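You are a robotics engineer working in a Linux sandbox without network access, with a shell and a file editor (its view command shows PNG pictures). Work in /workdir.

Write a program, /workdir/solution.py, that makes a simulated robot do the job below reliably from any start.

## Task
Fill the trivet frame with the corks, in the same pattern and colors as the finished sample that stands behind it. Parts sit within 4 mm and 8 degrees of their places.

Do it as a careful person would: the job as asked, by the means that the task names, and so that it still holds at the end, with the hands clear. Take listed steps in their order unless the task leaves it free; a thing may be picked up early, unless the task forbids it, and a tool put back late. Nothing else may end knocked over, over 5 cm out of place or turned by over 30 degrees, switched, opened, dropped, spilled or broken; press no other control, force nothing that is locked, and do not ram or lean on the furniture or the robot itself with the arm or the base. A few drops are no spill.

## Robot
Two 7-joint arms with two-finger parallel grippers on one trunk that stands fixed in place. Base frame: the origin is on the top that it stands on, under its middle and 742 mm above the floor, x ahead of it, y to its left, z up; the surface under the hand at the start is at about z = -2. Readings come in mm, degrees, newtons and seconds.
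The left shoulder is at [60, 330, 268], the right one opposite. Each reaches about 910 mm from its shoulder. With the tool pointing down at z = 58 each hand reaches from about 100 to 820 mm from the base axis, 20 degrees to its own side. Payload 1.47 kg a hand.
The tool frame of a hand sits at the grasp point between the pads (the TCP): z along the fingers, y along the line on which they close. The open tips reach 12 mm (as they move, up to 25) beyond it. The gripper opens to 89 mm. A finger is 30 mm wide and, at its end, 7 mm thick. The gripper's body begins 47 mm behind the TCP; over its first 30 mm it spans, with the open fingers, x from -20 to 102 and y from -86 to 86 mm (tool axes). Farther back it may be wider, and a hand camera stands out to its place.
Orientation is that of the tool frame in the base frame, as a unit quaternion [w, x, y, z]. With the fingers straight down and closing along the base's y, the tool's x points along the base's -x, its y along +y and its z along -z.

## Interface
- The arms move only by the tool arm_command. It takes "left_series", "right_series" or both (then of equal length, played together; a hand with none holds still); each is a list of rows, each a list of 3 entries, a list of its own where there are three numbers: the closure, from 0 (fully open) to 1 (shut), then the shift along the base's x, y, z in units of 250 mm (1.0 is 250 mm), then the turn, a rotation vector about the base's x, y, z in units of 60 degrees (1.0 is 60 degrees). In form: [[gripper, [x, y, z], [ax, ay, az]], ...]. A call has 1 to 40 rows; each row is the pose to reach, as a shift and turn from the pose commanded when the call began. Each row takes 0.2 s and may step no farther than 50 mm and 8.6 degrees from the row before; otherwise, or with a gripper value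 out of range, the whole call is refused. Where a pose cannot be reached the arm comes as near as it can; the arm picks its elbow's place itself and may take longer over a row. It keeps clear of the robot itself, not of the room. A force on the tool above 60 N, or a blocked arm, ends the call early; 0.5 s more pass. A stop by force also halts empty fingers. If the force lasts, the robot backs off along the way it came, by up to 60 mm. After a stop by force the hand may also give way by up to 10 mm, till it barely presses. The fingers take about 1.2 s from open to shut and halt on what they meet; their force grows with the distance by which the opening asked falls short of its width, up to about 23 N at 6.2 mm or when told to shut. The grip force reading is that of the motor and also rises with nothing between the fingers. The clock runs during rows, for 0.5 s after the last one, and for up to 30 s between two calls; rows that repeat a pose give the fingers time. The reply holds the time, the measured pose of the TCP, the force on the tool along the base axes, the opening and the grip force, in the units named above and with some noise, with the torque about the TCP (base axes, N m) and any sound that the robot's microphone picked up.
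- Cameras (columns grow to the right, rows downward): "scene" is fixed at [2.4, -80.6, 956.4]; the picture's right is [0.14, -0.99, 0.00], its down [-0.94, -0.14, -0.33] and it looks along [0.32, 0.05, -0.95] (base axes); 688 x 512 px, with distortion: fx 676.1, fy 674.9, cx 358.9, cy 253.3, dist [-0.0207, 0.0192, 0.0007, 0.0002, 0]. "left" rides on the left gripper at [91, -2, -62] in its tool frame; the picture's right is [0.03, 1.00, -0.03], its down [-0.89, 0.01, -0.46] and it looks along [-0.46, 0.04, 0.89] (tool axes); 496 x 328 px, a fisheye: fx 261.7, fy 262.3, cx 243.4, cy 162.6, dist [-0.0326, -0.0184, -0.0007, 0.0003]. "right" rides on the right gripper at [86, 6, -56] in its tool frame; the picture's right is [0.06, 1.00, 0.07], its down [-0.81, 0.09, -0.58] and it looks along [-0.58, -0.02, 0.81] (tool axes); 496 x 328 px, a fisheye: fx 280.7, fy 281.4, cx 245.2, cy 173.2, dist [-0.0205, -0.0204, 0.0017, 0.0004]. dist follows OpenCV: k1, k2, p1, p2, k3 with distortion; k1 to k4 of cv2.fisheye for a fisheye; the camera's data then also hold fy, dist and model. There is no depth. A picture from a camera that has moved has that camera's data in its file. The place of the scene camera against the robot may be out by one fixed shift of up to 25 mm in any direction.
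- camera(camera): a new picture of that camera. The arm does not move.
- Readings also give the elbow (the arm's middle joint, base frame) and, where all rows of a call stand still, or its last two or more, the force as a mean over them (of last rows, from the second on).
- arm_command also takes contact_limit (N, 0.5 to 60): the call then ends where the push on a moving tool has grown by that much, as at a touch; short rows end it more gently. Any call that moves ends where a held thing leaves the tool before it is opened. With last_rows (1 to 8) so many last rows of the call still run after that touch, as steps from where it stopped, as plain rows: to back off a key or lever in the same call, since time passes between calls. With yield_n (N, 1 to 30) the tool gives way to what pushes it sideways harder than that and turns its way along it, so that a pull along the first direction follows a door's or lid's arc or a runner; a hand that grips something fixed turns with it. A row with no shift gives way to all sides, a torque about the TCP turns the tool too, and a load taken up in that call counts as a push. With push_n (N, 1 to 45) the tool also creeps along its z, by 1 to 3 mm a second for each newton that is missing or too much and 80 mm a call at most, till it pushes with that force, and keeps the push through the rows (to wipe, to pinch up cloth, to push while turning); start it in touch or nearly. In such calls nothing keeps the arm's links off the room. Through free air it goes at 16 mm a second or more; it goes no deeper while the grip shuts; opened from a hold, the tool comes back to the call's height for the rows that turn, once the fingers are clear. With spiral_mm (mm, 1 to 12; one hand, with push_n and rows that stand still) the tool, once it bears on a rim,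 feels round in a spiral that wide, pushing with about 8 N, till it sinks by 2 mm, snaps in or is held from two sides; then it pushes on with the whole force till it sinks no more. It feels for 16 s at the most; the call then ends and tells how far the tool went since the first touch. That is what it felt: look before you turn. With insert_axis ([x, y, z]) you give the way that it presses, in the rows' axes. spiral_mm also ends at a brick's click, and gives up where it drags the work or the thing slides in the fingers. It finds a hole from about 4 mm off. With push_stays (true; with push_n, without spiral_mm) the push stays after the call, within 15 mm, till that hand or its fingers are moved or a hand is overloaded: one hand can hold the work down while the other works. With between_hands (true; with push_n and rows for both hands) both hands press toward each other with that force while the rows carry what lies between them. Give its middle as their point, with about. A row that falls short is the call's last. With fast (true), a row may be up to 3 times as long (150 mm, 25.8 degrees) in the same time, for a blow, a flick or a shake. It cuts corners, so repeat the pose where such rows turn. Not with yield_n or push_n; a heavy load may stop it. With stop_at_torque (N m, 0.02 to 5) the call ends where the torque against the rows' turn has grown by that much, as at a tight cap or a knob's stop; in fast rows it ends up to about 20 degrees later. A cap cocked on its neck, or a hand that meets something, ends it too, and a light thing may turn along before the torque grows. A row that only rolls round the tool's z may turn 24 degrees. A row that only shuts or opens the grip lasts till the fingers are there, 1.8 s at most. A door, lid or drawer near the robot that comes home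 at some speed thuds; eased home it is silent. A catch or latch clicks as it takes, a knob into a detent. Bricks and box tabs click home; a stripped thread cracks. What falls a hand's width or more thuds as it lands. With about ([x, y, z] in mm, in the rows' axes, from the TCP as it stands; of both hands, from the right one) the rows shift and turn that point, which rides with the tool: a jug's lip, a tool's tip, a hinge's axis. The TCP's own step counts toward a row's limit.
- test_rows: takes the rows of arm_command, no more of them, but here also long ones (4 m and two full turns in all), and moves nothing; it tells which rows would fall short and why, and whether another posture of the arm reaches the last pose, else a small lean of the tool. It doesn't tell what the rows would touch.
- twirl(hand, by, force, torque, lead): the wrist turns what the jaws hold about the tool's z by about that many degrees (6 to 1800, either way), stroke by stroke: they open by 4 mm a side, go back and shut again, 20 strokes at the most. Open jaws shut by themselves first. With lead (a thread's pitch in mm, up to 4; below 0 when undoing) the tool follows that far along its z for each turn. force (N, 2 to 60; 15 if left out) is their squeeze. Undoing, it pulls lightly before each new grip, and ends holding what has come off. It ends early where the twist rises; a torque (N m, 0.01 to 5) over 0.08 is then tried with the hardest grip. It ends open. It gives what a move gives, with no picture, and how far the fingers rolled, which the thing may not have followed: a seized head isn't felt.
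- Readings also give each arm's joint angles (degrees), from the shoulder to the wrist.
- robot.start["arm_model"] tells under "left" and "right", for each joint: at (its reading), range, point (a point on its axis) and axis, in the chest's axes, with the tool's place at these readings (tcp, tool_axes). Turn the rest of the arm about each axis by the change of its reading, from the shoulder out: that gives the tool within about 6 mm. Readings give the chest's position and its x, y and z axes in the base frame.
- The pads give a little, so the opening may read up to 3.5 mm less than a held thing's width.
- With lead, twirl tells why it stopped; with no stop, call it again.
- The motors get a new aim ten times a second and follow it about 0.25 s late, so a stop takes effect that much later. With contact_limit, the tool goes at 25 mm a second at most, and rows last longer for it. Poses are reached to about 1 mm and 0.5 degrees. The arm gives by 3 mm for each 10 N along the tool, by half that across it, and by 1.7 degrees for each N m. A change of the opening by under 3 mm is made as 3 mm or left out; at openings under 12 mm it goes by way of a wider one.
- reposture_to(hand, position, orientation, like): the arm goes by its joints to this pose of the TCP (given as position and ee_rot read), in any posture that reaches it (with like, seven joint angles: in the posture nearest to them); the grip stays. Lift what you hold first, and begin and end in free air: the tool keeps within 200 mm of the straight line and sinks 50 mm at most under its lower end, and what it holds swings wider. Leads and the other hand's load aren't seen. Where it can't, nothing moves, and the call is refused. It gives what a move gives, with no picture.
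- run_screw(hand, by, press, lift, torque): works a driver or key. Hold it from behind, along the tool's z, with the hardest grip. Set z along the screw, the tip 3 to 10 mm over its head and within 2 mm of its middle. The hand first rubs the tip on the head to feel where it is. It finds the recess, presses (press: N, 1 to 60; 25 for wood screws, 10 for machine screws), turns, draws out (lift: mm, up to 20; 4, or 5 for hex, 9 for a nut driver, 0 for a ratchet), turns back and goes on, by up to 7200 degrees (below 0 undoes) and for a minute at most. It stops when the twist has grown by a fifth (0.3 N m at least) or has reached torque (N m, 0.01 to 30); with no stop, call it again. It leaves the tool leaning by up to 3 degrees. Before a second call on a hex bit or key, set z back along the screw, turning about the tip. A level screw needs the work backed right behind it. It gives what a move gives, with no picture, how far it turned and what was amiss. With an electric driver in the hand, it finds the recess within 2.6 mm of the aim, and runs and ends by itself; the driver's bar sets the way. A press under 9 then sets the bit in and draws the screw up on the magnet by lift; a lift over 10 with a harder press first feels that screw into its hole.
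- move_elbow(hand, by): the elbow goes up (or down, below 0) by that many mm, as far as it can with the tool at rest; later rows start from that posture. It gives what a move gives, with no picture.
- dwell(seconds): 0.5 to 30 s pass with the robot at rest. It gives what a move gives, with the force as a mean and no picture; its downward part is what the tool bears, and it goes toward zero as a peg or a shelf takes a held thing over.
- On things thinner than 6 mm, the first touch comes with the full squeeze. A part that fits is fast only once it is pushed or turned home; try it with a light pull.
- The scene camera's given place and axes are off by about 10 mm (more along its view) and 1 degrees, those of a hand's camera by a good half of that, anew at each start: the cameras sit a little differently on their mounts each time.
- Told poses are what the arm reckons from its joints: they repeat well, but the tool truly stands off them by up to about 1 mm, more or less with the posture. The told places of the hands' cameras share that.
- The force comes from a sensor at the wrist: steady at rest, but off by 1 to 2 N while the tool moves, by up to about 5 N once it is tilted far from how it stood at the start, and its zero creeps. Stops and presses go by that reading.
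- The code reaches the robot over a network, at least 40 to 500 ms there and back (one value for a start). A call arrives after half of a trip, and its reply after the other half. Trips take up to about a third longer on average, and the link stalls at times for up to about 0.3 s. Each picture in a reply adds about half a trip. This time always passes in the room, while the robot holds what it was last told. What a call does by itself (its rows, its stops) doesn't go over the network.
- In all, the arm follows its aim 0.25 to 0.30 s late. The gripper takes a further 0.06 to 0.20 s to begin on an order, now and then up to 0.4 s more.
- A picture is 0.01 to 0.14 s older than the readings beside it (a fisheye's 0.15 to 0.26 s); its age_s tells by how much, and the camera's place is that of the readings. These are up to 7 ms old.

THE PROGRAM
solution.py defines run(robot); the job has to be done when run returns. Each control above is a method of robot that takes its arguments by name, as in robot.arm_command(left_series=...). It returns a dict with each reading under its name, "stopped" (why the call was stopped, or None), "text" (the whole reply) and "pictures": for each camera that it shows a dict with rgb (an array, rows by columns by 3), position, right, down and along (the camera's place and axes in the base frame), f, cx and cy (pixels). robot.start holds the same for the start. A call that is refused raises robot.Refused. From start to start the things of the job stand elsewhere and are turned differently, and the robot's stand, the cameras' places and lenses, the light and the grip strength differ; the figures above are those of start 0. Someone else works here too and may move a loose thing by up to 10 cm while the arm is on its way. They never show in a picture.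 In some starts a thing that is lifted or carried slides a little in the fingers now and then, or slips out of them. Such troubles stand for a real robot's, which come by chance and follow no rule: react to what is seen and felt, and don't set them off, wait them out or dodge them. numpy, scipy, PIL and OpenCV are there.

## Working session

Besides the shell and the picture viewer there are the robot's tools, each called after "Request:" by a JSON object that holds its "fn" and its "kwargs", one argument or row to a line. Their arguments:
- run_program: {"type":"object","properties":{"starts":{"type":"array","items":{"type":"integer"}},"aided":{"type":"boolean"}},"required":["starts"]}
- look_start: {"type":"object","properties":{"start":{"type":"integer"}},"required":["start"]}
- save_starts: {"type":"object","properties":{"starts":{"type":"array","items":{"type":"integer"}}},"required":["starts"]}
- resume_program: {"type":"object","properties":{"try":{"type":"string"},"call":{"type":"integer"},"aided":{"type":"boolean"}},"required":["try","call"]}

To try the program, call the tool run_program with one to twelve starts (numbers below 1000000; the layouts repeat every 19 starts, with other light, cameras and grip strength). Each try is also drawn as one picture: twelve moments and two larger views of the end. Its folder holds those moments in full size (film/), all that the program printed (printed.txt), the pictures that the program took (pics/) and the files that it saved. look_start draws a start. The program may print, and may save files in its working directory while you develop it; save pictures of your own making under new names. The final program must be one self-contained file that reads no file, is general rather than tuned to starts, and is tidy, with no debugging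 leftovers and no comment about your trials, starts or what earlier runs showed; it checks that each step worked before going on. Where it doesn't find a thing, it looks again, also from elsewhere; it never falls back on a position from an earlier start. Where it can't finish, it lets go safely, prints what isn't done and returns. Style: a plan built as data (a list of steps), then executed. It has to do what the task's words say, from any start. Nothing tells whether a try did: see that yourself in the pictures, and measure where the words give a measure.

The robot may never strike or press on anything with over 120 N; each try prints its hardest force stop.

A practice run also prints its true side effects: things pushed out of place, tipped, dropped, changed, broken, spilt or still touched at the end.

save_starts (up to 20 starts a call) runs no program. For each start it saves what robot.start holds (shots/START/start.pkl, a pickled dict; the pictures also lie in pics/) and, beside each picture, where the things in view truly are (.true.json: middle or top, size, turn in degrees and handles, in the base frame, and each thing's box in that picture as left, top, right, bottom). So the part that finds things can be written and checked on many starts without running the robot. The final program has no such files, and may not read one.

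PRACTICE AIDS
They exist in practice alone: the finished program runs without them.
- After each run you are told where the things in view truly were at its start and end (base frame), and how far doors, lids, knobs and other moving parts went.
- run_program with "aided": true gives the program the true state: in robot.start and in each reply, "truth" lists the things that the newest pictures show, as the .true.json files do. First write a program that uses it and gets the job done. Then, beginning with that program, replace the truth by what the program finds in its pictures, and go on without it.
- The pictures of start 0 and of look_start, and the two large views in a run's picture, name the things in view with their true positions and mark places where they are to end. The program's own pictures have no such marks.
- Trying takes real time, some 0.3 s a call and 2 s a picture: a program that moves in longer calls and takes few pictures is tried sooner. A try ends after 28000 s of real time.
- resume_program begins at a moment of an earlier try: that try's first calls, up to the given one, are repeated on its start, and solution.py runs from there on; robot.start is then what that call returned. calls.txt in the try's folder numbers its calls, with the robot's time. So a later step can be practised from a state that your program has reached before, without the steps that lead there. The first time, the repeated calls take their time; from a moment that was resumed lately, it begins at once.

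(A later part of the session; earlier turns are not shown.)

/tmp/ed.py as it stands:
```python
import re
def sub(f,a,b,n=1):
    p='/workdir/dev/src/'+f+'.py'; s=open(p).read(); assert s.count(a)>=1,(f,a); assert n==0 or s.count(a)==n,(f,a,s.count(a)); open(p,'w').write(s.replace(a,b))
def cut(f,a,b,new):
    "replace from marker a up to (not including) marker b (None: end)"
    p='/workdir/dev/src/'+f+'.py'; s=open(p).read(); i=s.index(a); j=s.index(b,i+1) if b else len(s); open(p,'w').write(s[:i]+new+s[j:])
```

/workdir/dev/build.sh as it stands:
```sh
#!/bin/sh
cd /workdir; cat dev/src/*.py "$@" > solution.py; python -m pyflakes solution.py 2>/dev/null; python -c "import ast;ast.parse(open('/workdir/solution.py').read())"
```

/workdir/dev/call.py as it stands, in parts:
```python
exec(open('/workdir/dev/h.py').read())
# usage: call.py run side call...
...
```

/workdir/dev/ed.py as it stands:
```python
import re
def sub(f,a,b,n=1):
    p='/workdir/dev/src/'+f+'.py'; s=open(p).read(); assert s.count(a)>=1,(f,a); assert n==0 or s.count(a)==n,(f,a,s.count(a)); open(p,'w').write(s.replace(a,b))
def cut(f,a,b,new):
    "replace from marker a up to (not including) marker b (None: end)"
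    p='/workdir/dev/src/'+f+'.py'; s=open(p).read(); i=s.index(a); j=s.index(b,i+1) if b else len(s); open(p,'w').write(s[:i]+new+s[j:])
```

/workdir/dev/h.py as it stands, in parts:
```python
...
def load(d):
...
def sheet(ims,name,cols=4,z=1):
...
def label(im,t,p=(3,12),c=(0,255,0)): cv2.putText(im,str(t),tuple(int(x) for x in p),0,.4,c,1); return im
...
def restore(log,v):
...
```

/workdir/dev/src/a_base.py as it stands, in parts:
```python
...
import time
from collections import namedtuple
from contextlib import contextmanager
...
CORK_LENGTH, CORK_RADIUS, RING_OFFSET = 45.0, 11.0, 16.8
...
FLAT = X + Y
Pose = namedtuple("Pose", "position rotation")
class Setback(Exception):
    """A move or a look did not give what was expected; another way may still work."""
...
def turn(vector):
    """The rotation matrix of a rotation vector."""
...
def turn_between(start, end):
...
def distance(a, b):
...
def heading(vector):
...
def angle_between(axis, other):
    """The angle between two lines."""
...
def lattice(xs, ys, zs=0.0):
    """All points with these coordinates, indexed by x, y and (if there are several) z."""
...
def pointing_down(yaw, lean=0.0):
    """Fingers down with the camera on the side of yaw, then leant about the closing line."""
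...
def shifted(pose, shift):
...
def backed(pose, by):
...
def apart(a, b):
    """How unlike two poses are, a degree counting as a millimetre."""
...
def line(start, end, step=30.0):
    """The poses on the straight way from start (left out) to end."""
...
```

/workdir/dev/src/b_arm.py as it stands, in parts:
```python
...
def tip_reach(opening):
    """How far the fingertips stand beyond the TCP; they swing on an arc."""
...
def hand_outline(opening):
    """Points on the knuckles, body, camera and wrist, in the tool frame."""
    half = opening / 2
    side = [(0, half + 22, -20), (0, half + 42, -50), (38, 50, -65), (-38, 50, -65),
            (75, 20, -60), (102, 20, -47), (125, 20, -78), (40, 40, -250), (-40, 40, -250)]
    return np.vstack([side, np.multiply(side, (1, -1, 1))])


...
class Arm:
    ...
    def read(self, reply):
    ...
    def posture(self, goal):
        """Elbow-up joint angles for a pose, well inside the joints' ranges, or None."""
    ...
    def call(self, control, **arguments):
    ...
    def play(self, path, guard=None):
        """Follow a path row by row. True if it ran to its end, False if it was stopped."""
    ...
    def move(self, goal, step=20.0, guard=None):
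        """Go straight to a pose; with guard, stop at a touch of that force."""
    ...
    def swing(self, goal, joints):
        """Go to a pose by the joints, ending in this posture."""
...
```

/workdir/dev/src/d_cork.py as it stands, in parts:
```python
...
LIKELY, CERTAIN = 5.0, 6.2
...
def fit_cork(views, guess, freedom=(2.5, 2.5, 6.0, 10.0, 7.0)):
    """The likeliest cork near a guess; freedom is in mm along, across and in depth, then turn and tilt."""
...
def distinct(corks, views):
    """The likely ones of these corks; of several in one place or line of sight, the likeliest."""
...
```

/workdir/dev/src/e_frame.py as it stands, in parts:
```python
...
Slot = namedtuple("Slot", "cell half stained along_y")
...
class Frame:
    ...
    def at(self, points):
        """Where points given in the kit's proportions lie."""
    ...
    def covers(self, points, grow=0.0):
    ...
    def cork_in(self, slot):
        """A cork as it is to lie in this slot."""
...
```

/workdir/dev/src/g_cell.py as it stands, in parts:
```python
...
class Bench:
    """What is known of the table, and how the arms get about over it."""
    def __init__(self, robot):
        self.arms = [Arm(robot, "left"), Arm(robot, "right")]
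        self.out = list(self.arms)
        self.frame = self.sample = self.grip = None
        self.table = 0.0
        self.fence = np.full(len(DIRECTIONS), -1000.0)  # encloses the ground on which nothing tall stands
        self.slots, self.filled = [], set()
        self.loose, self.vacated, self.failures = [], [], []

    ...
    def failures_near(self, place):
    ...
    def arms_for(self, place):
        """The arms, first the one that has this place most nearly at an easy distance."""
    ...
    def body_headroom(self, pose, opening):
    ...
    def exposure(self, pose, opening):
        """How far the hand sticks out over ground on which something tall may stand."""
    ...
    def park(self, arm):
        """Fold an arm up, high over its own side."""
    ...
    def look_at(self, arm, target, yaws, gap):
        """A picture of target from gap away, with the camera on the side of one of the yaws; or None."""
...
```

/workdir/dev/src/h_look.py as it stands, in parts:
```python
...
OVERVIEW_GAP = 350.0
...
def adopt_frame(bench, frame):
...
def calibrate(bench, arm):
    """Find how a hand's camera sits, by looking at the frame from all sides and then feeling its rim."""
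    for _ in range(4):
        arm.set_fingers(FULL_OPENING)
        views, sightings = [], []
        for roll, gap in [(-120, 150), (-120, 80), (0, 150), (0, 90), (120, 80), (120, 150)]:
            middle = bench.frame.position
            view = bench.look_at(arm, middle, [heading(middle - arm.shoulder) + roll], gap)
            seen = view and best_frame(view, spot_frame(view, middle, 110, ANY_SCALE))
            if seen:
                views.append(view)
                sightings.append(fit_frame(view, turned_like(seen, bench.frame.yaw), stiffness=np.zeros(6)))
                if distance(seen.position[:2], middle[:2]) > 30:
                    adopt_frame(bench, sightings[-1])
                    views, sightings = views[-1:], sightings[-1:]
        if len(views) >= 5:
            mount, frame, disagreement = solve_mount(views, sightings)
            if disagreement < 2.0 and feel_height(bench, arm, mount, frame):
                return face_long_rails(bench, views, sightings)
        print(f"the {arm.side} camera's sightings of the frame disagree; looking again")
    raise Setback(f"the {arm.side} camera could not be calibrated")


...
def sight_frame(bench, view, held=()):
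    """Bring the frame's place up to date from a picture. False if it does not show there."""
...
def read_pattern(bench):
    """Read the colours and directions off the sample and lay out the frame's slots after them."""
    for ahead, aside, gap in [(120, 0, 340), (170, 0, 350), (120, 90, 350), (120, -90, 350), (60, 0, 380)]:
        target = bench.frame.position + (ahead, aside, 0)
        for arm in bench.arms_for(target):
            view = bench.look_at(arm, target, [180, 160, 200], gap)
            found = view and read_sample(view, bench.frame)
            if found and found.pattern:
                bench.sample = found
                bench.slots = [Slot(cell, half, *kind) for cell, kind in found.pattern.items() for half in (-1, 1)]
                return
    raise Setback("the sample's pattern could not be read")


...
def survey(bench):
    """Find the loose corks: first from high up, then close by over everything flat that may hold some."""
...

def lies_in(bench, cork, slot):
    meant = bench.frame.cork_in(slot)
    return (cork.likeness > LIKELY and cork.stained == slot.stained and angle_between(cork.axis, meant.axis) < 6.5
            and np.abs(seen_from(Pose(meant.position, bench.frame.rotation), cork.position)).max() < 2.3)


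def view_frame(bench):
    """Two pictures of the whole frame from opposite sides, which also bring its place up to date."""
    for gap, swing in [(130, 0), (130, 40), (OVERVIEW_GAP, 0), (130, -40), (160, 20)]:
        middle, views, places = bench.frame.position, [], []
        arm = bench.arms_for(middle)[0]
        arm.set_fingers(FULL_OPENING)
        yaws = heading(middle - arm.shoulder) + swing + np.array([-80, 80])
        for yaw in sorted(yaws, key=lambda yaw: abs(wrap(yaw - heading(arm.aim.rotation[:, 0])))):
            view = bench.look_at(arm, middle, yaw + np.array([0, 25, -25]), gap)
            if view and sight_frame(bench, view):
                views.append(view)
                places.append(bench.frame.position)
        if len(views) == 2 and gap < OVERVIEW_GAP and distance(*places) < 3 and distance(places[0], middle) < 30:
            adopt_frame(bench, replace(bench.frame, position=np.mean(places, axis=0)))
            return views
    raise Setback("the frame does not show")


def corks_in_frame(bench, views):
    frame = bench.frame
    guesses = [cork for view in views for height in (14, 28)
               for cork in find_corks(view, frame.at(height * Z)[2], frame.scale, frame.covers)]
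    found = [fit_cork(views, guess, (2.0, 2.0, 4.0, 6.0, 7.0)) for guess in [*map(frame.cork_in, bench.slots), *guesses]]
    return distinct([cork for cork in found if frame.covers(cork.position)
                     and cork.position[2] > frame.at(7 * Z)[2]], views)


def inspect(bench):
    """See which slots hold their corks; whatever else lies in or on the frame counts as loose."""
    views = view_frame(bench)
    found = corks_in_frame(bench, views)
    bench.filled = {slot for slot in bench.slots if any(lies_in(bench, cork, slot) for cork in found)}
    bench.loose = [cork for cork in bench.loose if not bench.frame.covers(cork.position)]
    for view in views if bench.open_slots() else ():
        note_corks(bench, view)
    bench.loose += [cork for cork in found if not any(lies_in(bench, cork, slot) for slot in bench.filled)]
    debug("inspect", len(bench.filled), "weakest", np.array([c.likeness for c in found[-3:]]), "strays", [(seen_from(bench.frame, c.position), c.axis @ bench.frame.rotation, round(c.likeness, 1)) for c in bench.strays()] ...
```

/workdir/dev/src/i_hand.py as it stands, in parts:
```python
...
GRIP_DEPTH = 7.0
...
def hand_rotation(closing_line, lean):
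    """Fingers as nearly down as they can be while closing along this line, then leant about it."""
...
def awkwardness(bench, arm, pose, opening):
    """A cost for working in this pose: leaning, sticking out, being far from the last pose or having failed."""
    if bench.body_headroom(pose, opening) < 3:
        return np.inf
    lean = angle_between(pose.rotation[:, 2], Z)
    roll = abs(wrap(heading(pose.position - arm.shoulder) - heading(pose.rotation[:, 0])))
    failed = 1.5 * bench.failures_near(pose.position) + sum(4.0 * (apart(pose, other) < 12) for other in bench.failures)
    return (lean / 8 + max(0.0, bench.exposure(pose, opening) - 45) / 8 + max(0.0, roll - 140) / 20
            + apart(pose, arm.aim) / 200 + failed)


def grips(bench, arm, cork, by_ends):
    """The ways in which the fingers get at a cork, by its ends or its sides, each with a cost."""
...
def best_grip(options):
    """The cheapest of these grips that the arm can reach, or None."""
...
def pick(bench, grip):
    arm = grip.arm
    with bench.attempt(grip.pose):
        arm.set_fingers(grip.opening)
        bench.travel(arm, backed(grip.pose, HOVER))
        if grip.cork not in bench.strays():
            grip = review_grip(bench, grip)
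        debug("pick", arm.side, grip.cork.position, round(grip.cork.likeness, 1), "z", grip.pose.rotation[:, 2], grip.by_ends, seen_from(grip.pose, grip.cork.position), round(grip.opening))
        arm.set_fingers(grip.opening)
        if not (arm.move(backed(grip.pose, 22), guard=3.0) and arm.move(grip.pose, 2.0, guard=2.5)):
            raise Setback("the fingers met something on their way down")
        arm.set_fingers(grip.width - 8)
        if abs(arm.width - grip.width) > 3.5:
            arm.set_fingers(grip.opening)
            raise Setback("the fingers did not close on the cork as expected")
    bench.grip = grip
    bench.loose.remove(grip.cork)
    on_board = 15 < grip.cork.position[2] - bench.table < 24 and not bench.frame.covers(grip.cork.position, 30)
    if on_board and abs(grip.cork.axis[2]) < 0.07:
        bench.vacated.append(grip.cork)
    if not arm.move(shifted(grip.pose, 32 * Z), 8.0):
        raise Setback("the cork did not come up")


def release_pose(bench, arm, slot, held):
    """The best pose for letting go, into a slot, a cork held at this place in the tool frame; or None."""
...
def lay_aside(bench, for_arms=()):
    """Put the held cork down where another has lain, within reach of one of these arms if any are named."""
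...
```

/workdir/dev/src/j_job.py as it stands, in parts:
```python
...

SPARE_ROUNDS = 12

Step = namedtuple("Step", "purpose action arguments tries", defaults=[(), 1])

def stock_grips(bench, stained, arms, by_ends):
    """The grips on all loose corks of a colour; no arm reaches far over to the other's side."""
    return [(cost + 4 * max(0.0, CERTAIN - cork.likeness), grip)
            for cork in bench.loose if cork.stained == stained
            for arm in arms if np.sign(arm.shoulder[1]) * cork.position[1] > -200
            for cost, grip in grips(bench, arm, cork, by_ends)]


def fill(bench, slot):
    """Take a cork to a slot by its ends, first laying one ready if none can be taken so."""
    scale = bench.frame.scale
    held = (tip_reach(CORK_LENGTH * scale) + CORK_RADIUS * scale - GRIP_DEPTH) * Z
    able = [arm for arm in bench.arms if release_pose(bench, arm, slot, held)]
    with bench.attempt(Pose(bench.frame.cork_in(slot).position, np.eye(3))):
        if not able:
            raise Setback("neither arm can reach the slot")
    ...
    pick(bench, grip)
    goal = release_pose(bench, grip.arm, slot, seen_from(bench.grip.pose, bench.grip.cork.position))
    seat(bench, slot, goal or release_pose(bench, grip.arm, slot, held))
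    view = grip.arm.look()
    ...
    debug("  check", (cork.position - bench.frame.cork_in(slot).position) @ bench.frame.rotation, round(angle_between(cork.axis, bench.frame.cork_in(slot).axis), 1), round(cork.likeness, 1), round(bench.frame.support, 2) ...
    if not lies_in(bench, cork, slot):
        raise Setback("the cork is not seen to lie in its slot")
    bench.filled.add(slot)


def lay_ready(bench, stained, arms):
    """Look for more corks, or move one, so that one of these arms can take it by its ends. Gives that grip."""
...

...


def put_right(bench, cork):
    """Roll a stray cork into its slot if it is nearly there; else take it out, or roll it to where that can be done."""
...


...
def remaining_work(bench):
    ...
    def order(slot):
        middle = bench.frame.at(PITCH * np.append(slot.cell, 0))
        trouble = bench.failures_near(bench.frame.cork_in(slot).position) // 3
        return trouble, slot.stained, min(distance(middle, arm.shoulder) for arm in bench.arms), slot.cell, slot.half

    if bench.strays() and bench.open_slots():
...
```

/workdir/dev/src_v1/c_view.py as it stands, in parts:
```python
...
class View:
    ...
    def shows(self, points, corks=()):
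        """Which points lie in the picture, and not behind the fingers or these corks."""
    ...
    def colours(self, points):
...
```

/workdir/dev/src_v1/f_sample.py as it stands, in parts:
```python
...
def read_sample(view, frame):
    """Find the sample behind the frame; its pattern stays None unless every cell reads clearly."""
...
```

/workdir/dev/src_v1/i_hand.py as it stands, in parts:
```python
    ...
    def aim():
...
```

View /workdir/o.png

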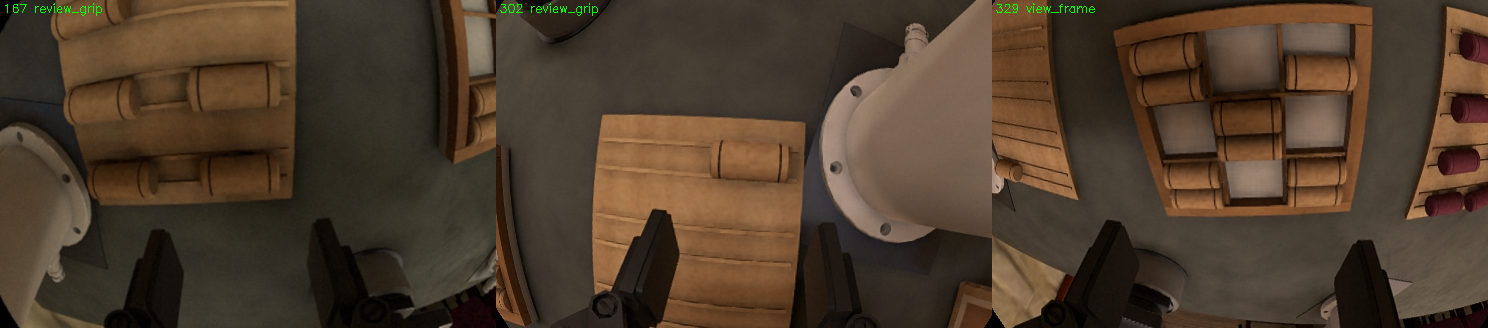

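```bash
cd /workdir; cat > dev/x1.py <<'E'
def run(robot):
    b = Bench(robot); np.set_printoptions(precision=0, suppress=True, linewidth=200)
    def ask(arm, pose):
        row = [0.4, ((pose.position - arm.aim.position) / 250).tolist(), (turn_between(arm.aim.rotation, pose.rotation) / 60).tolist()]
        return robot.test_rows(**{arm.side + '_series': [row]})
    def sweep(arm, c, hd):
        ax = turn(hd * Z) @ X
        for ends in (True, False):
            for sense in (1, -1):
                for lean in (-60, -50, -40, -30, -15, 0, 15, 30, 40, 50, 60):
                    R = hand_rotation(sense * (ax if ends else np.cross(Z, ax)), lean)
                    pose = Pose(c - (27.6 if ends else 22) * R[:, 2], R)
                    q = arm.posture(pose)
                    if q is None and arm.side == 'right': continue
                    r = ask(arm, pose)
                    print(arm.side, c, ends, sense, lean, q, round(b.body_headroom(pose, 58)), list(r), '|', r['text'].replace('\n', ' / '))
    L, R = b.arms; L.opening = R.opening = 58
    sweep(L, np.array([102.4, 230.4, 18]), 106)
    b.out = [L]; b.park(L)
    g = Pose(np.array([250, 100, 150.]), pointing_down(0)); R.swing(g, R.posture(g))
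    sweep(R, np.array([102.4, 230.4, 18]), 106)
    print('\n' * 3000)
E
dev/build.sh dev/x1.py
```

```text
(no output)
```

Request:
{"fn": "resume_program", "kwargs": {
  "try": "012_start60",
  "call": 302
}}

```text
start 60: the program crashed; ended at 620 s after 45 calls; force stops 0; side effects: none; picture: runs/013_start60/film.png
truly, at the start (base frame, mm): trivet frame middle [282.0, -29.0, 11.0], turned 119.0 degrees; plain cork middle [330.0, 213.0, 17.0], turned 106.0 degrees; plain cork middle [311.0, 280.0, 17.0], turned -73.0 degrees; stained cork middle [479.0, -239.0, 17.0], turned 121.0 degrees; stained cork middle [436.0, -168.0, 17.0], turned 118.0 degrees; plain cork middle [278.0, 198.0, 17.0], turned 106.0 degrees; plain cork middle [257.0, 273.0, 17.0], turned 106.0 degrees; stained cork middle [435.0, -271.0, 17.0], turned 121.0 degrees; stained cork middle [390.0, -196.0, 17.0], turned 121.0 degrees; plain cork middle [226.0, 184.0, 17.0], turned 106.0 degrees; plain cork middle [205.0, 259.0, 17.0], turned 106.0 degrees; stained cork middle [385.0, -295.0, 17.0], turned 121.0 degrees; stained cork middle [343.0, -224.0, 17.0], turned 121.0 degrees; plain cork middle [174.0, 170.0, 17.0], turned 106.0 degrees; plain cork middle [154.0, 244.0, 17.0], turned -76.0 degrees; stained cork middle [327.0, -306.0, 18.0], turned 128.0 degrees
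truly, at the end (base frame, mm): trivet frame middle [282.0, -29.0, 11.0], turned 119.0 degrees; plain cork middle [272.0, -92.0, 22.0], turned -61.0 degrees; plain cork middle [204.0, -16.0, 22.0], turned 119.0 degrees; stained cork middle [479.0, -239.0, 17.0], turned 121.0 degrees; stained cork middle [436.0, -168.0, 17.0], turned 118.0 degrees; plain cork middle [252.0, -103.0, 22.0], turned -62.0 degrees; plain cork middle [271.0, -35.0, 22.0], turned 119.0 degrees; stained cork middle [435.0, -271.0, 17.0], turned 121.0 degrees; stained cork middle [390.0, -196.0, 17.0], turned 121.0 degrees; plain cork middle [225.0, -4.0, 22.0], turned -61.0 degrees; plain cork middle [290.0, 33.0, 22.0], turned 120.0 degrees; stained cork middle [385.0, -295.0, 17.0], turned 121.0 degrees; stained cork middle [343.0, -224.0, 17.0], turned 121.0 degrees; plain cork middle [290.0, -24.0, 22.0], turned -61.0 degrees; plain cork middle [310.0, 45.0, 22.0], turned -61.0 degrees; stained cork middle [327.0, -306.0, 18.0], turned 128.0 degrees
 1: the arm would meet the robot's body; short by 57.0 mm and 107.0 degrees; no clear posture reaches the last pose from here)
left [102. 230.  18.] False -1 -15 None -292 ['stopped', 'text', 'left hand would fall short', 'pictures'] | left hand would fall short: row 1 (row 1: the arm would meet the robot's body; short by 54.0 mm and 100.0 degrees; no clear posture reaches the last pose from here)
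left [102. 230.  18.] False -1 0 None -263 ['stopped', 'text', 'left hand would fall short', 'pictures'] | left hand would fall short: row 1 (row 1: the arm would meet the robot's body; short by 50.0 mm and 88.0 degrees; no clear posture reaches the last pose from here)
left [102. 230.  18.] False -1 15 None -239 ['stopped', 'text', 'left hand would fall short', 'pictures'] | left hand would fall short: row 1 (row 1: the arm would meet the robot's body; short by 49.0 mm and 82.0 degrees; no clear posture reaches the last pose from here; it does with the tool turned by [14.0, 4.0, 0.0] degrees about the base axes)
left [102. 230.  18.] False -1 30 [ 28. -26.  51. 172.  21.  59. 160.] -221 ['stopped', 'text', 'left hand would fall short', 'pictures'] | left hand would fall short: row 1 (row 1: the arm would meet the robot's body; short by 48.0 mm and 75.0 degrees; another posture of the arm reaches the last pose)
left [102. 230.  18.] False -1 40 [ -2. -21.  80. 163.  19.  64. 160.] 13 ['stopped', 'text', 'every row is in reach', 'pictures'] | every row is in reach
left [102. 230.  18.] False -1 50 [146.  23. -69. 155.  18.  70. 160.] 8 ['stopped', 'text', 'every row is in reach', 'pictures'] | every row is in reach
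left [102. 230.  18.] False -1 60 [126.  29. -50. 147.  16.  77. 160.] -8 ['stopped', 'text', 'every row is in reach', 'pictures'] | every row is in reach
Traceback (most recent call last):
  File "solution.py", line 1563, in run
    b.out = [L]; b.park(L)
                 ~~~~~~^^^
  File "solution.py", line 852, in park
    self.go(arm, goal)
    ~~~~~~~^^^^^^^^^^^
  File "solution.py", line 893, in go
    return require(arm.play(up) and arm.swing(end, last) and arm.play(down))
  File "solution.py", line 875, in require
    raise Setback(f"the {arm.side} arm was stopped on its way")
<run_path>.Setback: the left arm was stopped on its way
```

```bash
cd /workdir; d=$(ls -d runs/013*); grep -v '^$' $d/printed.txt | cut -d'|' -f2 | sed 's/[-0-9.]\+/N/g' | sort | uniq -c | sort -rn | cut -c1-420 | head
```

```text
     32  left hand would fall short: row N (row N: the arm would meet the robot's body; short by N mm and N degrees; no clear posture reaches the last pose from here)
      6  left hand would fall short: row N (row N: the arm would meet the robot's body; short by N mm and N degrees; another posture of the arm reaches the last pose)
      3  left hand would fall short: row N (row N: the arm would meet the robot's body; short by N mm and N degrees; no clear posture reaches the last pose from here; it does with the tool turned by [N, N, N] degrees about the base axes)
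      3  every row is in reach
      1 Traceback (most recent call last):
      1 <run_path>NSetback: the left arm was stopped on its way
      1   File "solutionNpy", line N, in run
      1   File "solutionNpy", line N, in require
      1   File "solutionNpy", line N, in park
      1   File "solutionNpy", line N, in go
```

```bash
cd /workdir; d=runs/013_start60; grep '^left' $d/printed.txt | grep -v 'None.*no clear posture reaches the last pose from here)' | sed "s/\['stopped.*pictures'\]//; s/left hand would fall short.*short by//; s/left .102. 230.  18..//" | cut -c1-200; ls $d; tail -n 3 $d/calls.txt | cut -c1-400
```

```text
 True 1 -60 [125.   8.  10. 165. -28.  67.  -3.] -308  |  79.0 mm and 100.0 degrees; no clear posture reaches the last pose from here)
 True 1 -50 [125.  -7.   7. 173. -27.  62.  -9.] -301  |  74.0 mm and 90.0 degrees; no clear posture reaches the last pose from here)
 True 1 50 [  86.  -13.  -79.  169.   10.   59. -160.] 11  |  43.0 mm and 10.0 degrees; no clear posture reaches the last pose from here)
 True 1 60 [ 107.  -38. -113.  161.  -15.   65. -141.] -6  |  45.0 mm and 20.0 degrees; no clear posture reaches the last pose from here)
 True -1 -60 [ 22.  11. -12. 160.  26.  69.   2.] -74  |  40.0 mm and 162.0 degrees; no clear posture reaches the last pose from here)
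 True -1 -50 [ 17.  -3.  -4. 168.  24.  63.   8.] -49  |  38.0 mm and 161.0 degrees; no clear posture reaches the last pose from here)
 True -1 60 [ 43. -36. 111. 166.  13.  62. 142.] -308  |  76.0 mm and 173.0 degrees; no clear posture reaches the last pose from here)
 False 1 -60 [ 72.  18.  -0. 147.  -2.  75.  -1.] -77  |  63.0 mm and 125.0 degrees; another posture of the arm reaches the last pose)
 False 1 -50 [ 71.   7.   0. 156.  -2.  67.  -1.] -53  |  61.0 mm and 120.0 degrees; another posture of the arm reaches the last pose)
 False 1 -40 [ 71.  -5.   0. 164.  -2.  61.  -1.] -32  |  59.0 mm and 115.0 degrees; another posture of the arm reaches the last pose)
 False 1 -30 [ 70. -19.   1. 173.  -2.  56.  -2.] -10  |  57.0 mm and 109.0 degrees; another posture of the arm reaches the last pose)
 False 1 -15 None 21  |  55.0 mm and 103.0 degrees; another posture of the arm reaches the last pose)
 False 1 0 None 23  |  54.0 mm and 98.0 degrees; no clear posture reaches the last pose from here; it does with the tool turned by [14.0, 4.0, 0.0] degrees about the base axes)
 False 1 15 None -258  |  55.0 mm and 94.0 degrees; no clear posture reaches the last pose from here; it does with the tool turned by [29.0, 8.0, 0.0] degrees about the base axes)
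 False -1 15 None -239  |  49.0 mm and 82.0 degrees; no clear posture reaches the last pose from here; it does with the tool turned by [14.0, 4.0, 0.0] degrees about the base axes)
 False -1 30 [ 28. -26.  51. 172.  21.  59. 160.] -221  |  48.0 mm and 75.0 degrees; another posture of the arm reaches the last pose)
 False -1 40 [ -2. -21.  80. 163.  19.  64. 160.] 13  | every row is in reach
 False -1 50 [146.  23. -69. 155.  18.  70. 160.] 8  | every row is in reach
 False -1 60 [126.  29. -50. 147.  16.  77. 160.] -8  | every row is in reach
calls.txt
film
film.png
printed.txt
solution.py
345 617.6 s test_rows
346 617.8 s test_rows
347 620.1 s arm_command
```

```bash
cd /workdir; export OMP_NUM_THREADS=1 OPENBLAS_NUM_THREADS=1
cat > dev/insp.py <<'E'
exec(open('/workdir/dev/h.py').read())
rows=[];emp=[];ims=[]
for d in sorted(sum([glob.glob('runs/'+a+'*') for a in sys.argv[1:]],[])):
    log,vs=load(d); w=[v for v in vs if v.tag=='view_frame']
    pairs=[(a,b) for a,b in zip(w,w[1:]) if b.call-a.call<5][::1]
    if len(pairs)>4: pairs=pairs[:3]+pairs[-1:]
    for p in pairs:
        b=restore(log,p[0]); P=[];S=[]
        for v in p: ok=sight_frame(b,v); P.append(b.frame.position); S.append(round(float(b.frame.support),2))
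        adopt_frame(b,replace(b.frame,position=np.mean(P,0))); R=[]
        for s in b.slots:
            m=b.frame.cork_in(s); c=fit_cork(p,m,(2.0,2.0,4.0,6.0,7.0)); e=c.position-m.position
            r=[e@m.axis,e@np.cross(Z,m.axis),e[2],angle_between(c.axis,m.axis),c.likeness]
            (R if s in b.filled else emp).append(r)
        rows+=R; R=np.array(R)
        if len(R): print(d[5:],p[0].call,p[0].side,len(R),S,P[0]-P[1],'mean',R.mean(0),'max',np.abs(R).max(0)[:4],'min',R[:,4].min().round(1))
    if pairs: ims+=[v.rgb for v in pairs[-1]]
emp=np.array(emp); print('empty',emp[np.argsort(-emp[:,4])[:8]])
sheet(ims[:6],'o.png',3)
E
python dev/insp.py 011 012_start59 012_start6
```

```text
011_start0 137 left 4 [0.98, 0.98] [ 0.1   0.07 -0.27] mean [-0.18  0.75  0.21  0.67  7.39] max [0.35 1.66 0.39 1.14] min 6.2
011_start0 225 left 9 [1.0, 1.0] [-0.13 -0.18  0.15] mean [-0.16  0.62  0.25  0.97  7.72] max [0.51 1.68 0.71 2.11] min 5.9
011_start0 385 right 18 [1.0, 1.0] [ 0.2  -0.02  0.48] mean [-0.16  0.17  0.59  0.93  7.51] max [0.6  1.41 1.14 2.42] min 5.4
011_start10 366 left 18 [0.98, 0.98] [0.2  0.37 0.33] mean [-0.09  0.    0.4   0.67  7.48] max [0.68 1.65 1.19 1.67] min 6.4
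012_start59 211 left 8 [0.94, 0.91] [-0.06 -0.64 -0.25] mean [-0.1   0.04  0.79  1.16  8.43] max [0.61 1.63 1.66 1.84] min 7.4
012_start59 222 left 8 [0.95, 0.99] [0.55 0.38 0.15] mean [-0.14 -0.07  0.9   0.94  8.85] max [0.56 1.24 2.26 2.02] min 7.1
012_start59 233 left 8 [0.98, 0.97] [-0.42 -0.62 -0.09] mean [-0.22 -0.14  1.12  0.91  8.6 ] max [0.94 1.13 2.43 2.17] min 7.2
012_start59 389 right 18 [1.0, 0.67] [-0.36  0.1  -0.24] mean [ 0.16 -0.12  0.97  0.86  7.05] max [1.13 1.48 2.14 1.66] min 5.5
012_start60 180 right 5 [0.92, 0.97] [ 0.32  0.37 -0.29] mean [-0.29 -0.5   0.46  0.49  7.15] max [0.48 2.4  0.7  0.76] min 6.2
012_start60 191 right 4 [0.93, 0.98] [-0.02 -0.21 -0.18] mean [-0.26  0.08  0.19  0.69  6.87] max [0.35 0.98 0.52 1.63] min 5.7
012_start60 229 right 6 [0.99, 0.99] [ 1.17 -0.05  0.05] mean [-0.56  0.83 -1.47  2.22  3.74] max [1.03 4.02 1.9  5.41] min 3.3
012_start60 432 left 9 [0.99, 0.87] [-0.23  0.17  0.09] mean [0.14 0.16 0.37 1.07 8.93] max [0.74 2.04 1.93 2.45] min 6.9
012_start61 360 right 18 [1.0, 1.0] [-0.19  0.06  0.2 ] mean [ 0.05 -0.49  0.83  0.95  7.13] max [0.69 1.62 1.34 1.86] min 5.7
012_start68 352 right 18 [1.0, 0.98] [ 0.38 -0.42  0.32] mean [0.03 0.32 0.18 0.87 7.98] max [0.63 1.27 0.79 2.58] min 6.6
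empty [[ 0.41 -3.48  1.05  1.03 10.4 ]
 [ 0.54 -4.82  0.78  0.33  9.65]
 [-0.07 -0.2  -0.02  0.76  9.63]
 [ 0.09  1.23  0.3   0.31  8.03]
 [ 1.3  -0.21 -3.57  8.    1.74]
 [ 0.08  2.08 -5.56  7.31  1.6 ]
 [-0.23 -0.68 -0.02  1.39  1.2 ]
 [ 0.13 -0.93  0.66  3.27  1.03]]
```

View /workdir/o.png

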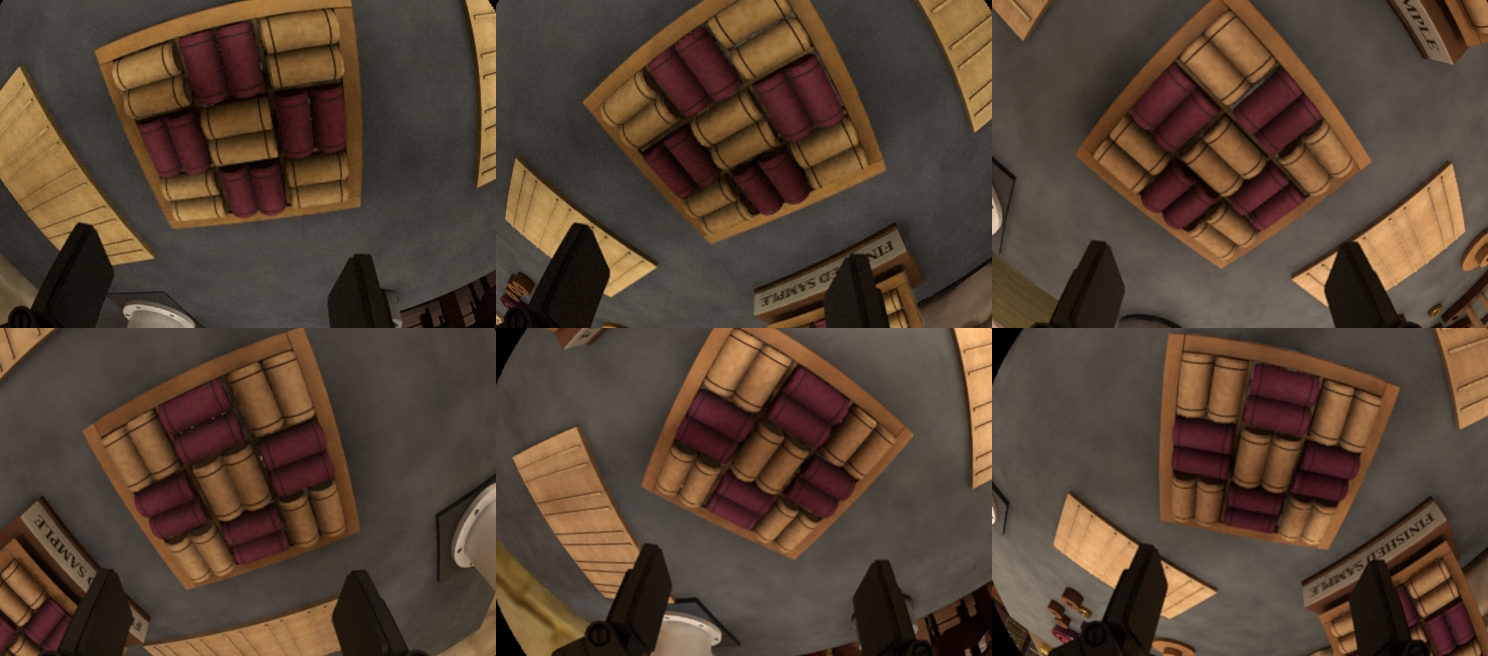

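```bash
cd /workdir; export OMP_NUM_THREADS=1 OPENBLAS_NUM_THREADS=1; cat > /tmp/e2.py <<'E'
exec(open('/workdir/dev/ed.py').read())
sub('b_arm','(0, half + 42, -50)','(0, 86, -55)')
sub('h_look','view = bench.look_at(arm, middle, [heading(middle - arm.shoulder) + roll], gap)','view = bench.look_at(arm, middle, heading(middle - arm.shoulder) + roll + np.array([0, 30, -30]), gap)')
sub('h_look','len(views) >= 5','len(views) >= 4')
cut('h_look','    for ahead, aside, gap in','    raise Setback("the sample','''    for aside, arm in itertools.product((0, 120, -120), bench.arms_for(bench.frame.position)):
        guess = bench.frame.position + (260, aside, 0)
        for short in (140, 120, 70):
            view = bench.look_at(arm, guess * FLAT + (-short, 0, bench.table), [180, 160, 200], OVERVIEW_GAP)
            found = view and read_sample(view, bench.frame)
            if found and found.pattern:
                bench.sample = found
                bench.slots = [Slot(cell, half, *kind) for cell, kind in found.pattern.items() for half in (-1, 1)]
                return
            guess = found.position if found else guess
''')
cut('h_look','def lies_in(','def view_frame','''def lies_in(bench, cork, slot):
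    """Whether a cork lies flat in a slot and leaves room for its partner."""
    meant = bench.frame.cork_in(slot)
    outward = slot.half * bench.frame.rotation @ (X if slot.along_y else Y)
    along, out, up = np.array([meant.axis, outward, Z]) @ (cork.position - meant.position)
    return (cork.stained == slot.stained and angle_between(cork.axis, meant.axis) < 6
            and abs(along) < 2.5 and -2.2 < out < 3.5 and abs(up) < 3.4)


''')
cut('h_look','    return distinct([cork for cork in found if frame.covers','def inspect','''    for cork in found:
        raised = cork.position[2] - frame.at(CORK_RADIUS * Z)[2]
        cork.likeness += 1.2 if any(lies_in(bench, cork, slot) for slot in bench.slots) else -abs(raised) / 20
    return distinct([cork for cork in found if frame.covers(cork.position)
                     and cork.position[2] > frame.at(7 * Z)[2]], views)


''')
sub('h_look','''def corks_in_frame(bench, views):
''','''def corks_in_frame(bench, views):
    """The corks in and on the frame; the higher one lies, the less is hidden and the better it has to show."""
''')
sub('i_hand','if not arm.move(shifted(grip.pose, 32 * Z), 8.0):','if not arm.play(line(arm.aim, shifted(grip.pose, 14 * Z), 7.0) + line(shifted(grip.pose, 14 * Z), backed(grip.pose, 36), 9.0)):')
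cut('j_job','def stock_grips','    goal = release_pose(bench, grip.arm','''def choose_cork(bench, stained, able):
    """The best grip on a loose cork of this colour; one by its ends and by an able arm is preferred."""
    def options(arm, by_ends):
        return [(cost + 4 * max(0.0, CERTAIN - cork.likeness) + DETOUR * (not by_ends or arm not in able), grip)
                for cork in bench.loose if cork.stained == stained and np.sign(arm.shoulder[1]) * cork.position[1] > -260
                for cost, grip in grips(bench, arm, cork, by_ends)]

    direct = [option for arm in able for option in options(arm, True)]
    return (best_grip(option for option in direct if option[0] < DETOUR)
            or best_grip(direct + [option for arm in bench.arms for by_ends in (False, True)
                                   if not by_ends or arm not in able for option in options(arm, by_ends)]))


def fetch(bench, stained, able):
    """Have one of the able arms take a cork by its ends; one that cannot be taken so is first laid ready."""
    for _ in range(3):
        grip = choose_cork(bench, stained, able)
        if not grip:
            survey(bench)
            grip = choose_cork(bench, stained, able)
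        if not grip:
            break
        pick(bench, grip)
        if grip.by_ends and grip.arm in able:
            return
        lay_aside(bench, able)
    raise Setback("no fitting cork can be taken")


def fill(bench, slot):
    """Fetch a cork, lay it in a slot and see that it lies there."""
    bench.tries[slot] += 1
    scale = bench.frame.scale
    held = (tip_reach(CORK_LENGTH * scale) + CORK_RADIUS * scale - GRIP_DEPTH) * Z
    able = [arm for arm in bench.arms if release_pose(bench, arm, slot, held)]
    if not able:
        raise Setback("neither arm can reach the slot")
    fetch(bench, slot.stained, able)
    grip = bench.grip
''')
cut('j_job','def lay_ready','def put_right','')
sub('j_job','if not lies_in(bench, cork, slot):','if cork.likeness < LIKELY or not lies_in(bench, cork, slot):')
sub('j_job','''        trouble = bench.failures_near(bench.frame.cork_in(slot).position) // 3
        return trouble, slot.stained, min(distance(middle, arm.shoulder) for arm in bench.arms), slot.cell, slot.half
''','''        return bench.tries[slot] // 6, slot.stained, min(distance(middle, arm.shoulder) for arm in bench.arms), slot
''')
sub('j_job','SPARE_ROUNDS = 12\n','SPARE_ROUNDS = 14\nDETOUR = 8.0\n')
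sub('g_cell','self.slots, self.filled = [], set()','self.slots, self.filled, self.tries = [], set(), Counter()')
sub('a_base','import namedtuple','import Counter, namedtuple')
sub('i_hand','''    return (lean / 8 + max(0.0, bench.exposure(pose, opening) - 45) / 8 + max(0.0, roll - 140) / 20
            + apart(pose, arm.aim) / 200 + failed)''','''    crowding = max(220 - distance(pose.position[:2], other.shoulder[:2]) for other in bench.arms if other is not arm)
    excess = np.maximum(0.0, [bench.exposure(pose, opening) - 45, roll - 140, crowding])
    return lean / 8 + np.sum(excess / (8, 20, 12)) + apart(pose, arm.aim) / 200 + failed''')
E
python /tmp/e2.py && dev/build.sh dev/rec.py; ls runs/012_start60/film runs/008_start3/film; python - <<'E'
import pickle,numpy as np
for n in range(19):
    s=pickle.load(open(f'/workdir/shots/{n}/start.pkl','rb')); print(n,np.round(s['pictures']['scene']['position']),np.round(s['left_elbow']),np.round(s['right_elbow']))
E
python -c "
import cv2; im=cv2.imread('/workdir/runs/012_start60/film.png'); cv2.imwrite('/workdir/o.png',im[600:])"
```

```text
runs/008_start3/film:
00_0s.png
01_12s.png
02_18s.png
03_31s.png
04_37s.png
05_48s.png
06_53s.png
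07_65s.png
08_70s.png
09_82s.png
10_87s.png
11_94s.png

runs/012_start60/film:
00_0s.png
01_45s.png
02_70s.png
03_116s.png
04_178s.png
05_253s.png
06_318s.png
07_441s.png
08_611s.png
09_806s.png
10_896s.png
11_1026s.png
0 [  2. -81. 956.] [129. 283. 554.] [  59. -528.  490.]
1 [  61. -259.  851.] [ 46. 464. 534.] [  79. -323.  565.]
2 [ 35.  -1. 941.] [ 53. 342. 565.] [  97. -498.  511.]
3 [ -0. 121. 940.] [139. 275. 550.] [  -9. -208.  531.]
4 [ 50. 532. 986.] [ 56. 312. 565.] [  74. -314.  565.]
5 [-48.  41. 960.] [ 63. 320. 566.] [  75. -517.  499.]
6 [   8.  -51. 1011.] [146. 270. 547.] [  69. -244.  553.]
7 [-24. -88. 976.] [105. 301. 561.] [  27. -466.  531.]
8 [-30. 239. 933.] [ 70. 431. 548.] [  33. -423.  550.]
9 [-43.  61. 931.] [ 23. 424. 548.] [ 115. -477.  521.]
10 [ -53. -219.  845.] [ 59. 361. 564.] [  52. -425.  550.]
11 [-1085. -1517.   663.] [127. 286. 555.] [  37. -225.  546.]
12 [-143.  112. 1301.] [ 68. 421. 551.] [  43. -360.  564.]
13 [-30. 152. 930.] [ 78. 330. 565.] [  41. -445.  542.]
14 [  16. -156.  948.] [ 78. 323. 565.] [  44. -519.  497.]
15 [-79. -24. 755.] [114. 272. 555.] [  75. -260.  557.]
16 [ 136. -624.  437.] [ 30. 448. 539.] [  52. -424.  550.]
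17 [ 80. 553. 988.] [ 53. 304. 565.] [ 125. -289.  555.]
18 [-19. 177. 974.] [  0. 430. 542.] [  65. -321.  566.]
```

View /workdir/o.png

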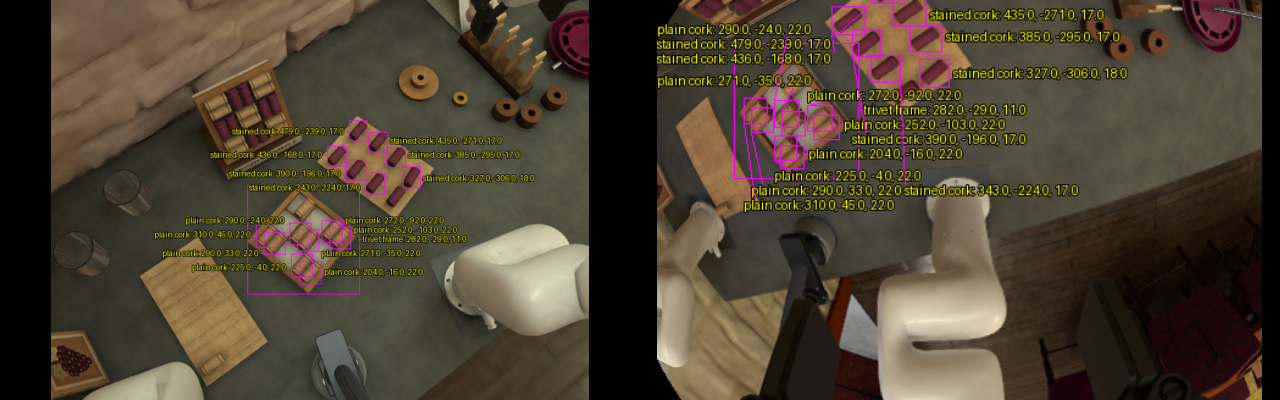

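```bash
cd /workdir; export OMP_NUM_THREADS=1 OPENBLAS_NUM_THREADS=1; cat > dev/elb.py <<'E'
exec(open('/workdir/dev/h.py').read())
for d in sorted(sum([glob.glob('runs/'+a+'*') for a in sys.argv[1:]],[])):
    log,vs=pickle.load(open(d+'/log.pkl','rb')); o=[]
    for h,s in (('left',1),('right',-1)):
        R=[(i,r) for i,(n,k,r) in enumerate(log) if i>2 and isinstance(r,dict) and h+'_elbow' in r]
        N=np.array([[-.5,.87*s,0],[0,s,0]]); sh=np.array([60,330*s,0])
        E=np.array([r[h+'_elbow'] for i,r in R])-sh; P=np.array([r[h+'_position'] for i,r in R])-sh
        v=np.where(E@N.T>P@N.T,E@N.T,0).max(1); j=v.argmax(); o.append((round(v[j]),R[j][0],np.round(R[j][1][h+'_joint angles'][:3]),np.round(R[j][1][h+'_position'])))
    st=vs[-1].get('state',{}).get('sample'); print(d[5:],*o[0],'|',*o[1],st and (np.round(st[0]),float(st[1])))
E
python dev/elb.py 011 012 008_start3; python dev/call.py 012_start61 left 154 155 156 157 158
```

```text
008_start3 137 53 [ 15. -51.   4.] [274. 260. 173.] | 126 40 [  4. -59.  -1.] [ 260. -319.  170.] None
011_start0 106 53 [ 23. -36.  -4.] [340. 238. 348.] | 98 64 [ 32. -32.   0.] [ 258. -202.  132.] (array([577.,  23., 112.]), -3.0)
011_start10 81 88 [ 22. -33.  20.] [258. 168.  95.] | 88 66 [ 43. -28.   2.] [ 263. -125.  129.] (array([548., 134., 116.]), -3.0)
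012_start59 124 53 [ 29. -38. -11.] [340. 264. 341.] | 101 58 [ 35. -32.   1.] [ 279. -171.  126.] (array([543., 120., 110.]), 11.0)
012_start60 123 73 [ 33. -38.   1.] [236. 210. 132.] | 95 60 [ 26. -33.  -0.] [ 340. -199.  348.] (array([542.,  -6., 122.]), 10.0)
012_start61 168 96 [ 49. -41. -42.] [224. 261.  94.] | 49 44 [  1. -28.  -1.] [ 320. -330.  519.] (array([541., 250., 119.]), 0.0)
012_start68 66 55 [ 39. -24.  -1.] [340. 113. 346.] | 97 49 [ 21. -35.  -1.] [ 340. -228.  346.] (array([594., -61., 108.]), -7.0)
012_start73 110 96 [ 39. -33.  -1.] [297. 147. 386.] | 50 93 [  2. -28.  -1.] [ 320. -330.  520.] None
012_start74 102 5 [ 21. -36.  -1.] [299. 245. 286.] | 43 3 [ -2. -28.   1.] [ 320. -330.  520.] None
154 arm_command (1, array([0., 0., 0.]), array([-0., -0.,  0.]))  -> [235.0, 159.6, 43.4] [8.2, -26.9, 47.5, 172.2, 38.0, 32.5, 35.1] [0.1, 0.6, 0.2] 50.2 []
155 arm_command (6, array([-0., -0., 20.]), array([-0., -0.,  0.]))  -> [235.5, 159.0, 63.5] [9.7, -33.4, 44.6, 171.4, 37.0, 39.7, 35.3] [0.0, 0.5, 0.3] 50.2 []
156 arm_command (2, array([ 0.,  0., 30.]), array([-0., -0.,  0.]))  -> [235.6, 158.7, 93.6] [10.8, -41.3, 40.7, 169.8, 34.4, 49.0, 35.8] [0.3, 0.5, 0.7] 88.9 []
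157 camera []  -> None None None None []
158 arm_command (1, array([0., 0., 0.]), array([-0., -0.,  0.]))  -> [235.5, 158.9, 93.1] [10.7, -41.1, 40.8, 169.8, 34.4, 49.0, 35.8] [0.2, 0.6, 0.2] 58.1 []
```

```bash
cd /workdir; export OMP_NUM_THREADS=1 OPENBLAS_NUM_THREADS=1; cat > /tmp/t.py <<'E'
exec(open('/workdir/dev/h.py').read())
ims=[]
for d in ('012_start60','011_start0','012_start61','012_start68'):
    log,vs=load('runs/'+d)
    g=lattice(np.arange(800,-400,-3.),np.arange(1000,-200,-3.),0.); im=np.zeros(g.shape)
    for v in [v for v in vs if v.tag in('survey','find_frame')][:5]:
        m=v.shows(g)&(im.sum(-1)==0); im[m]=v.colours(g)[m]
    im=np.clip(im*1.5,0,255).astype(np.uint8); cv2.circle(im,(int((1000-379)/3),int((800+129)/3)),20,(255,0,0),1); ims.append(label(im,d))
sheet(ims,'o.png',4)
E
python /tmp/t.py
```

```text
(no output)
```

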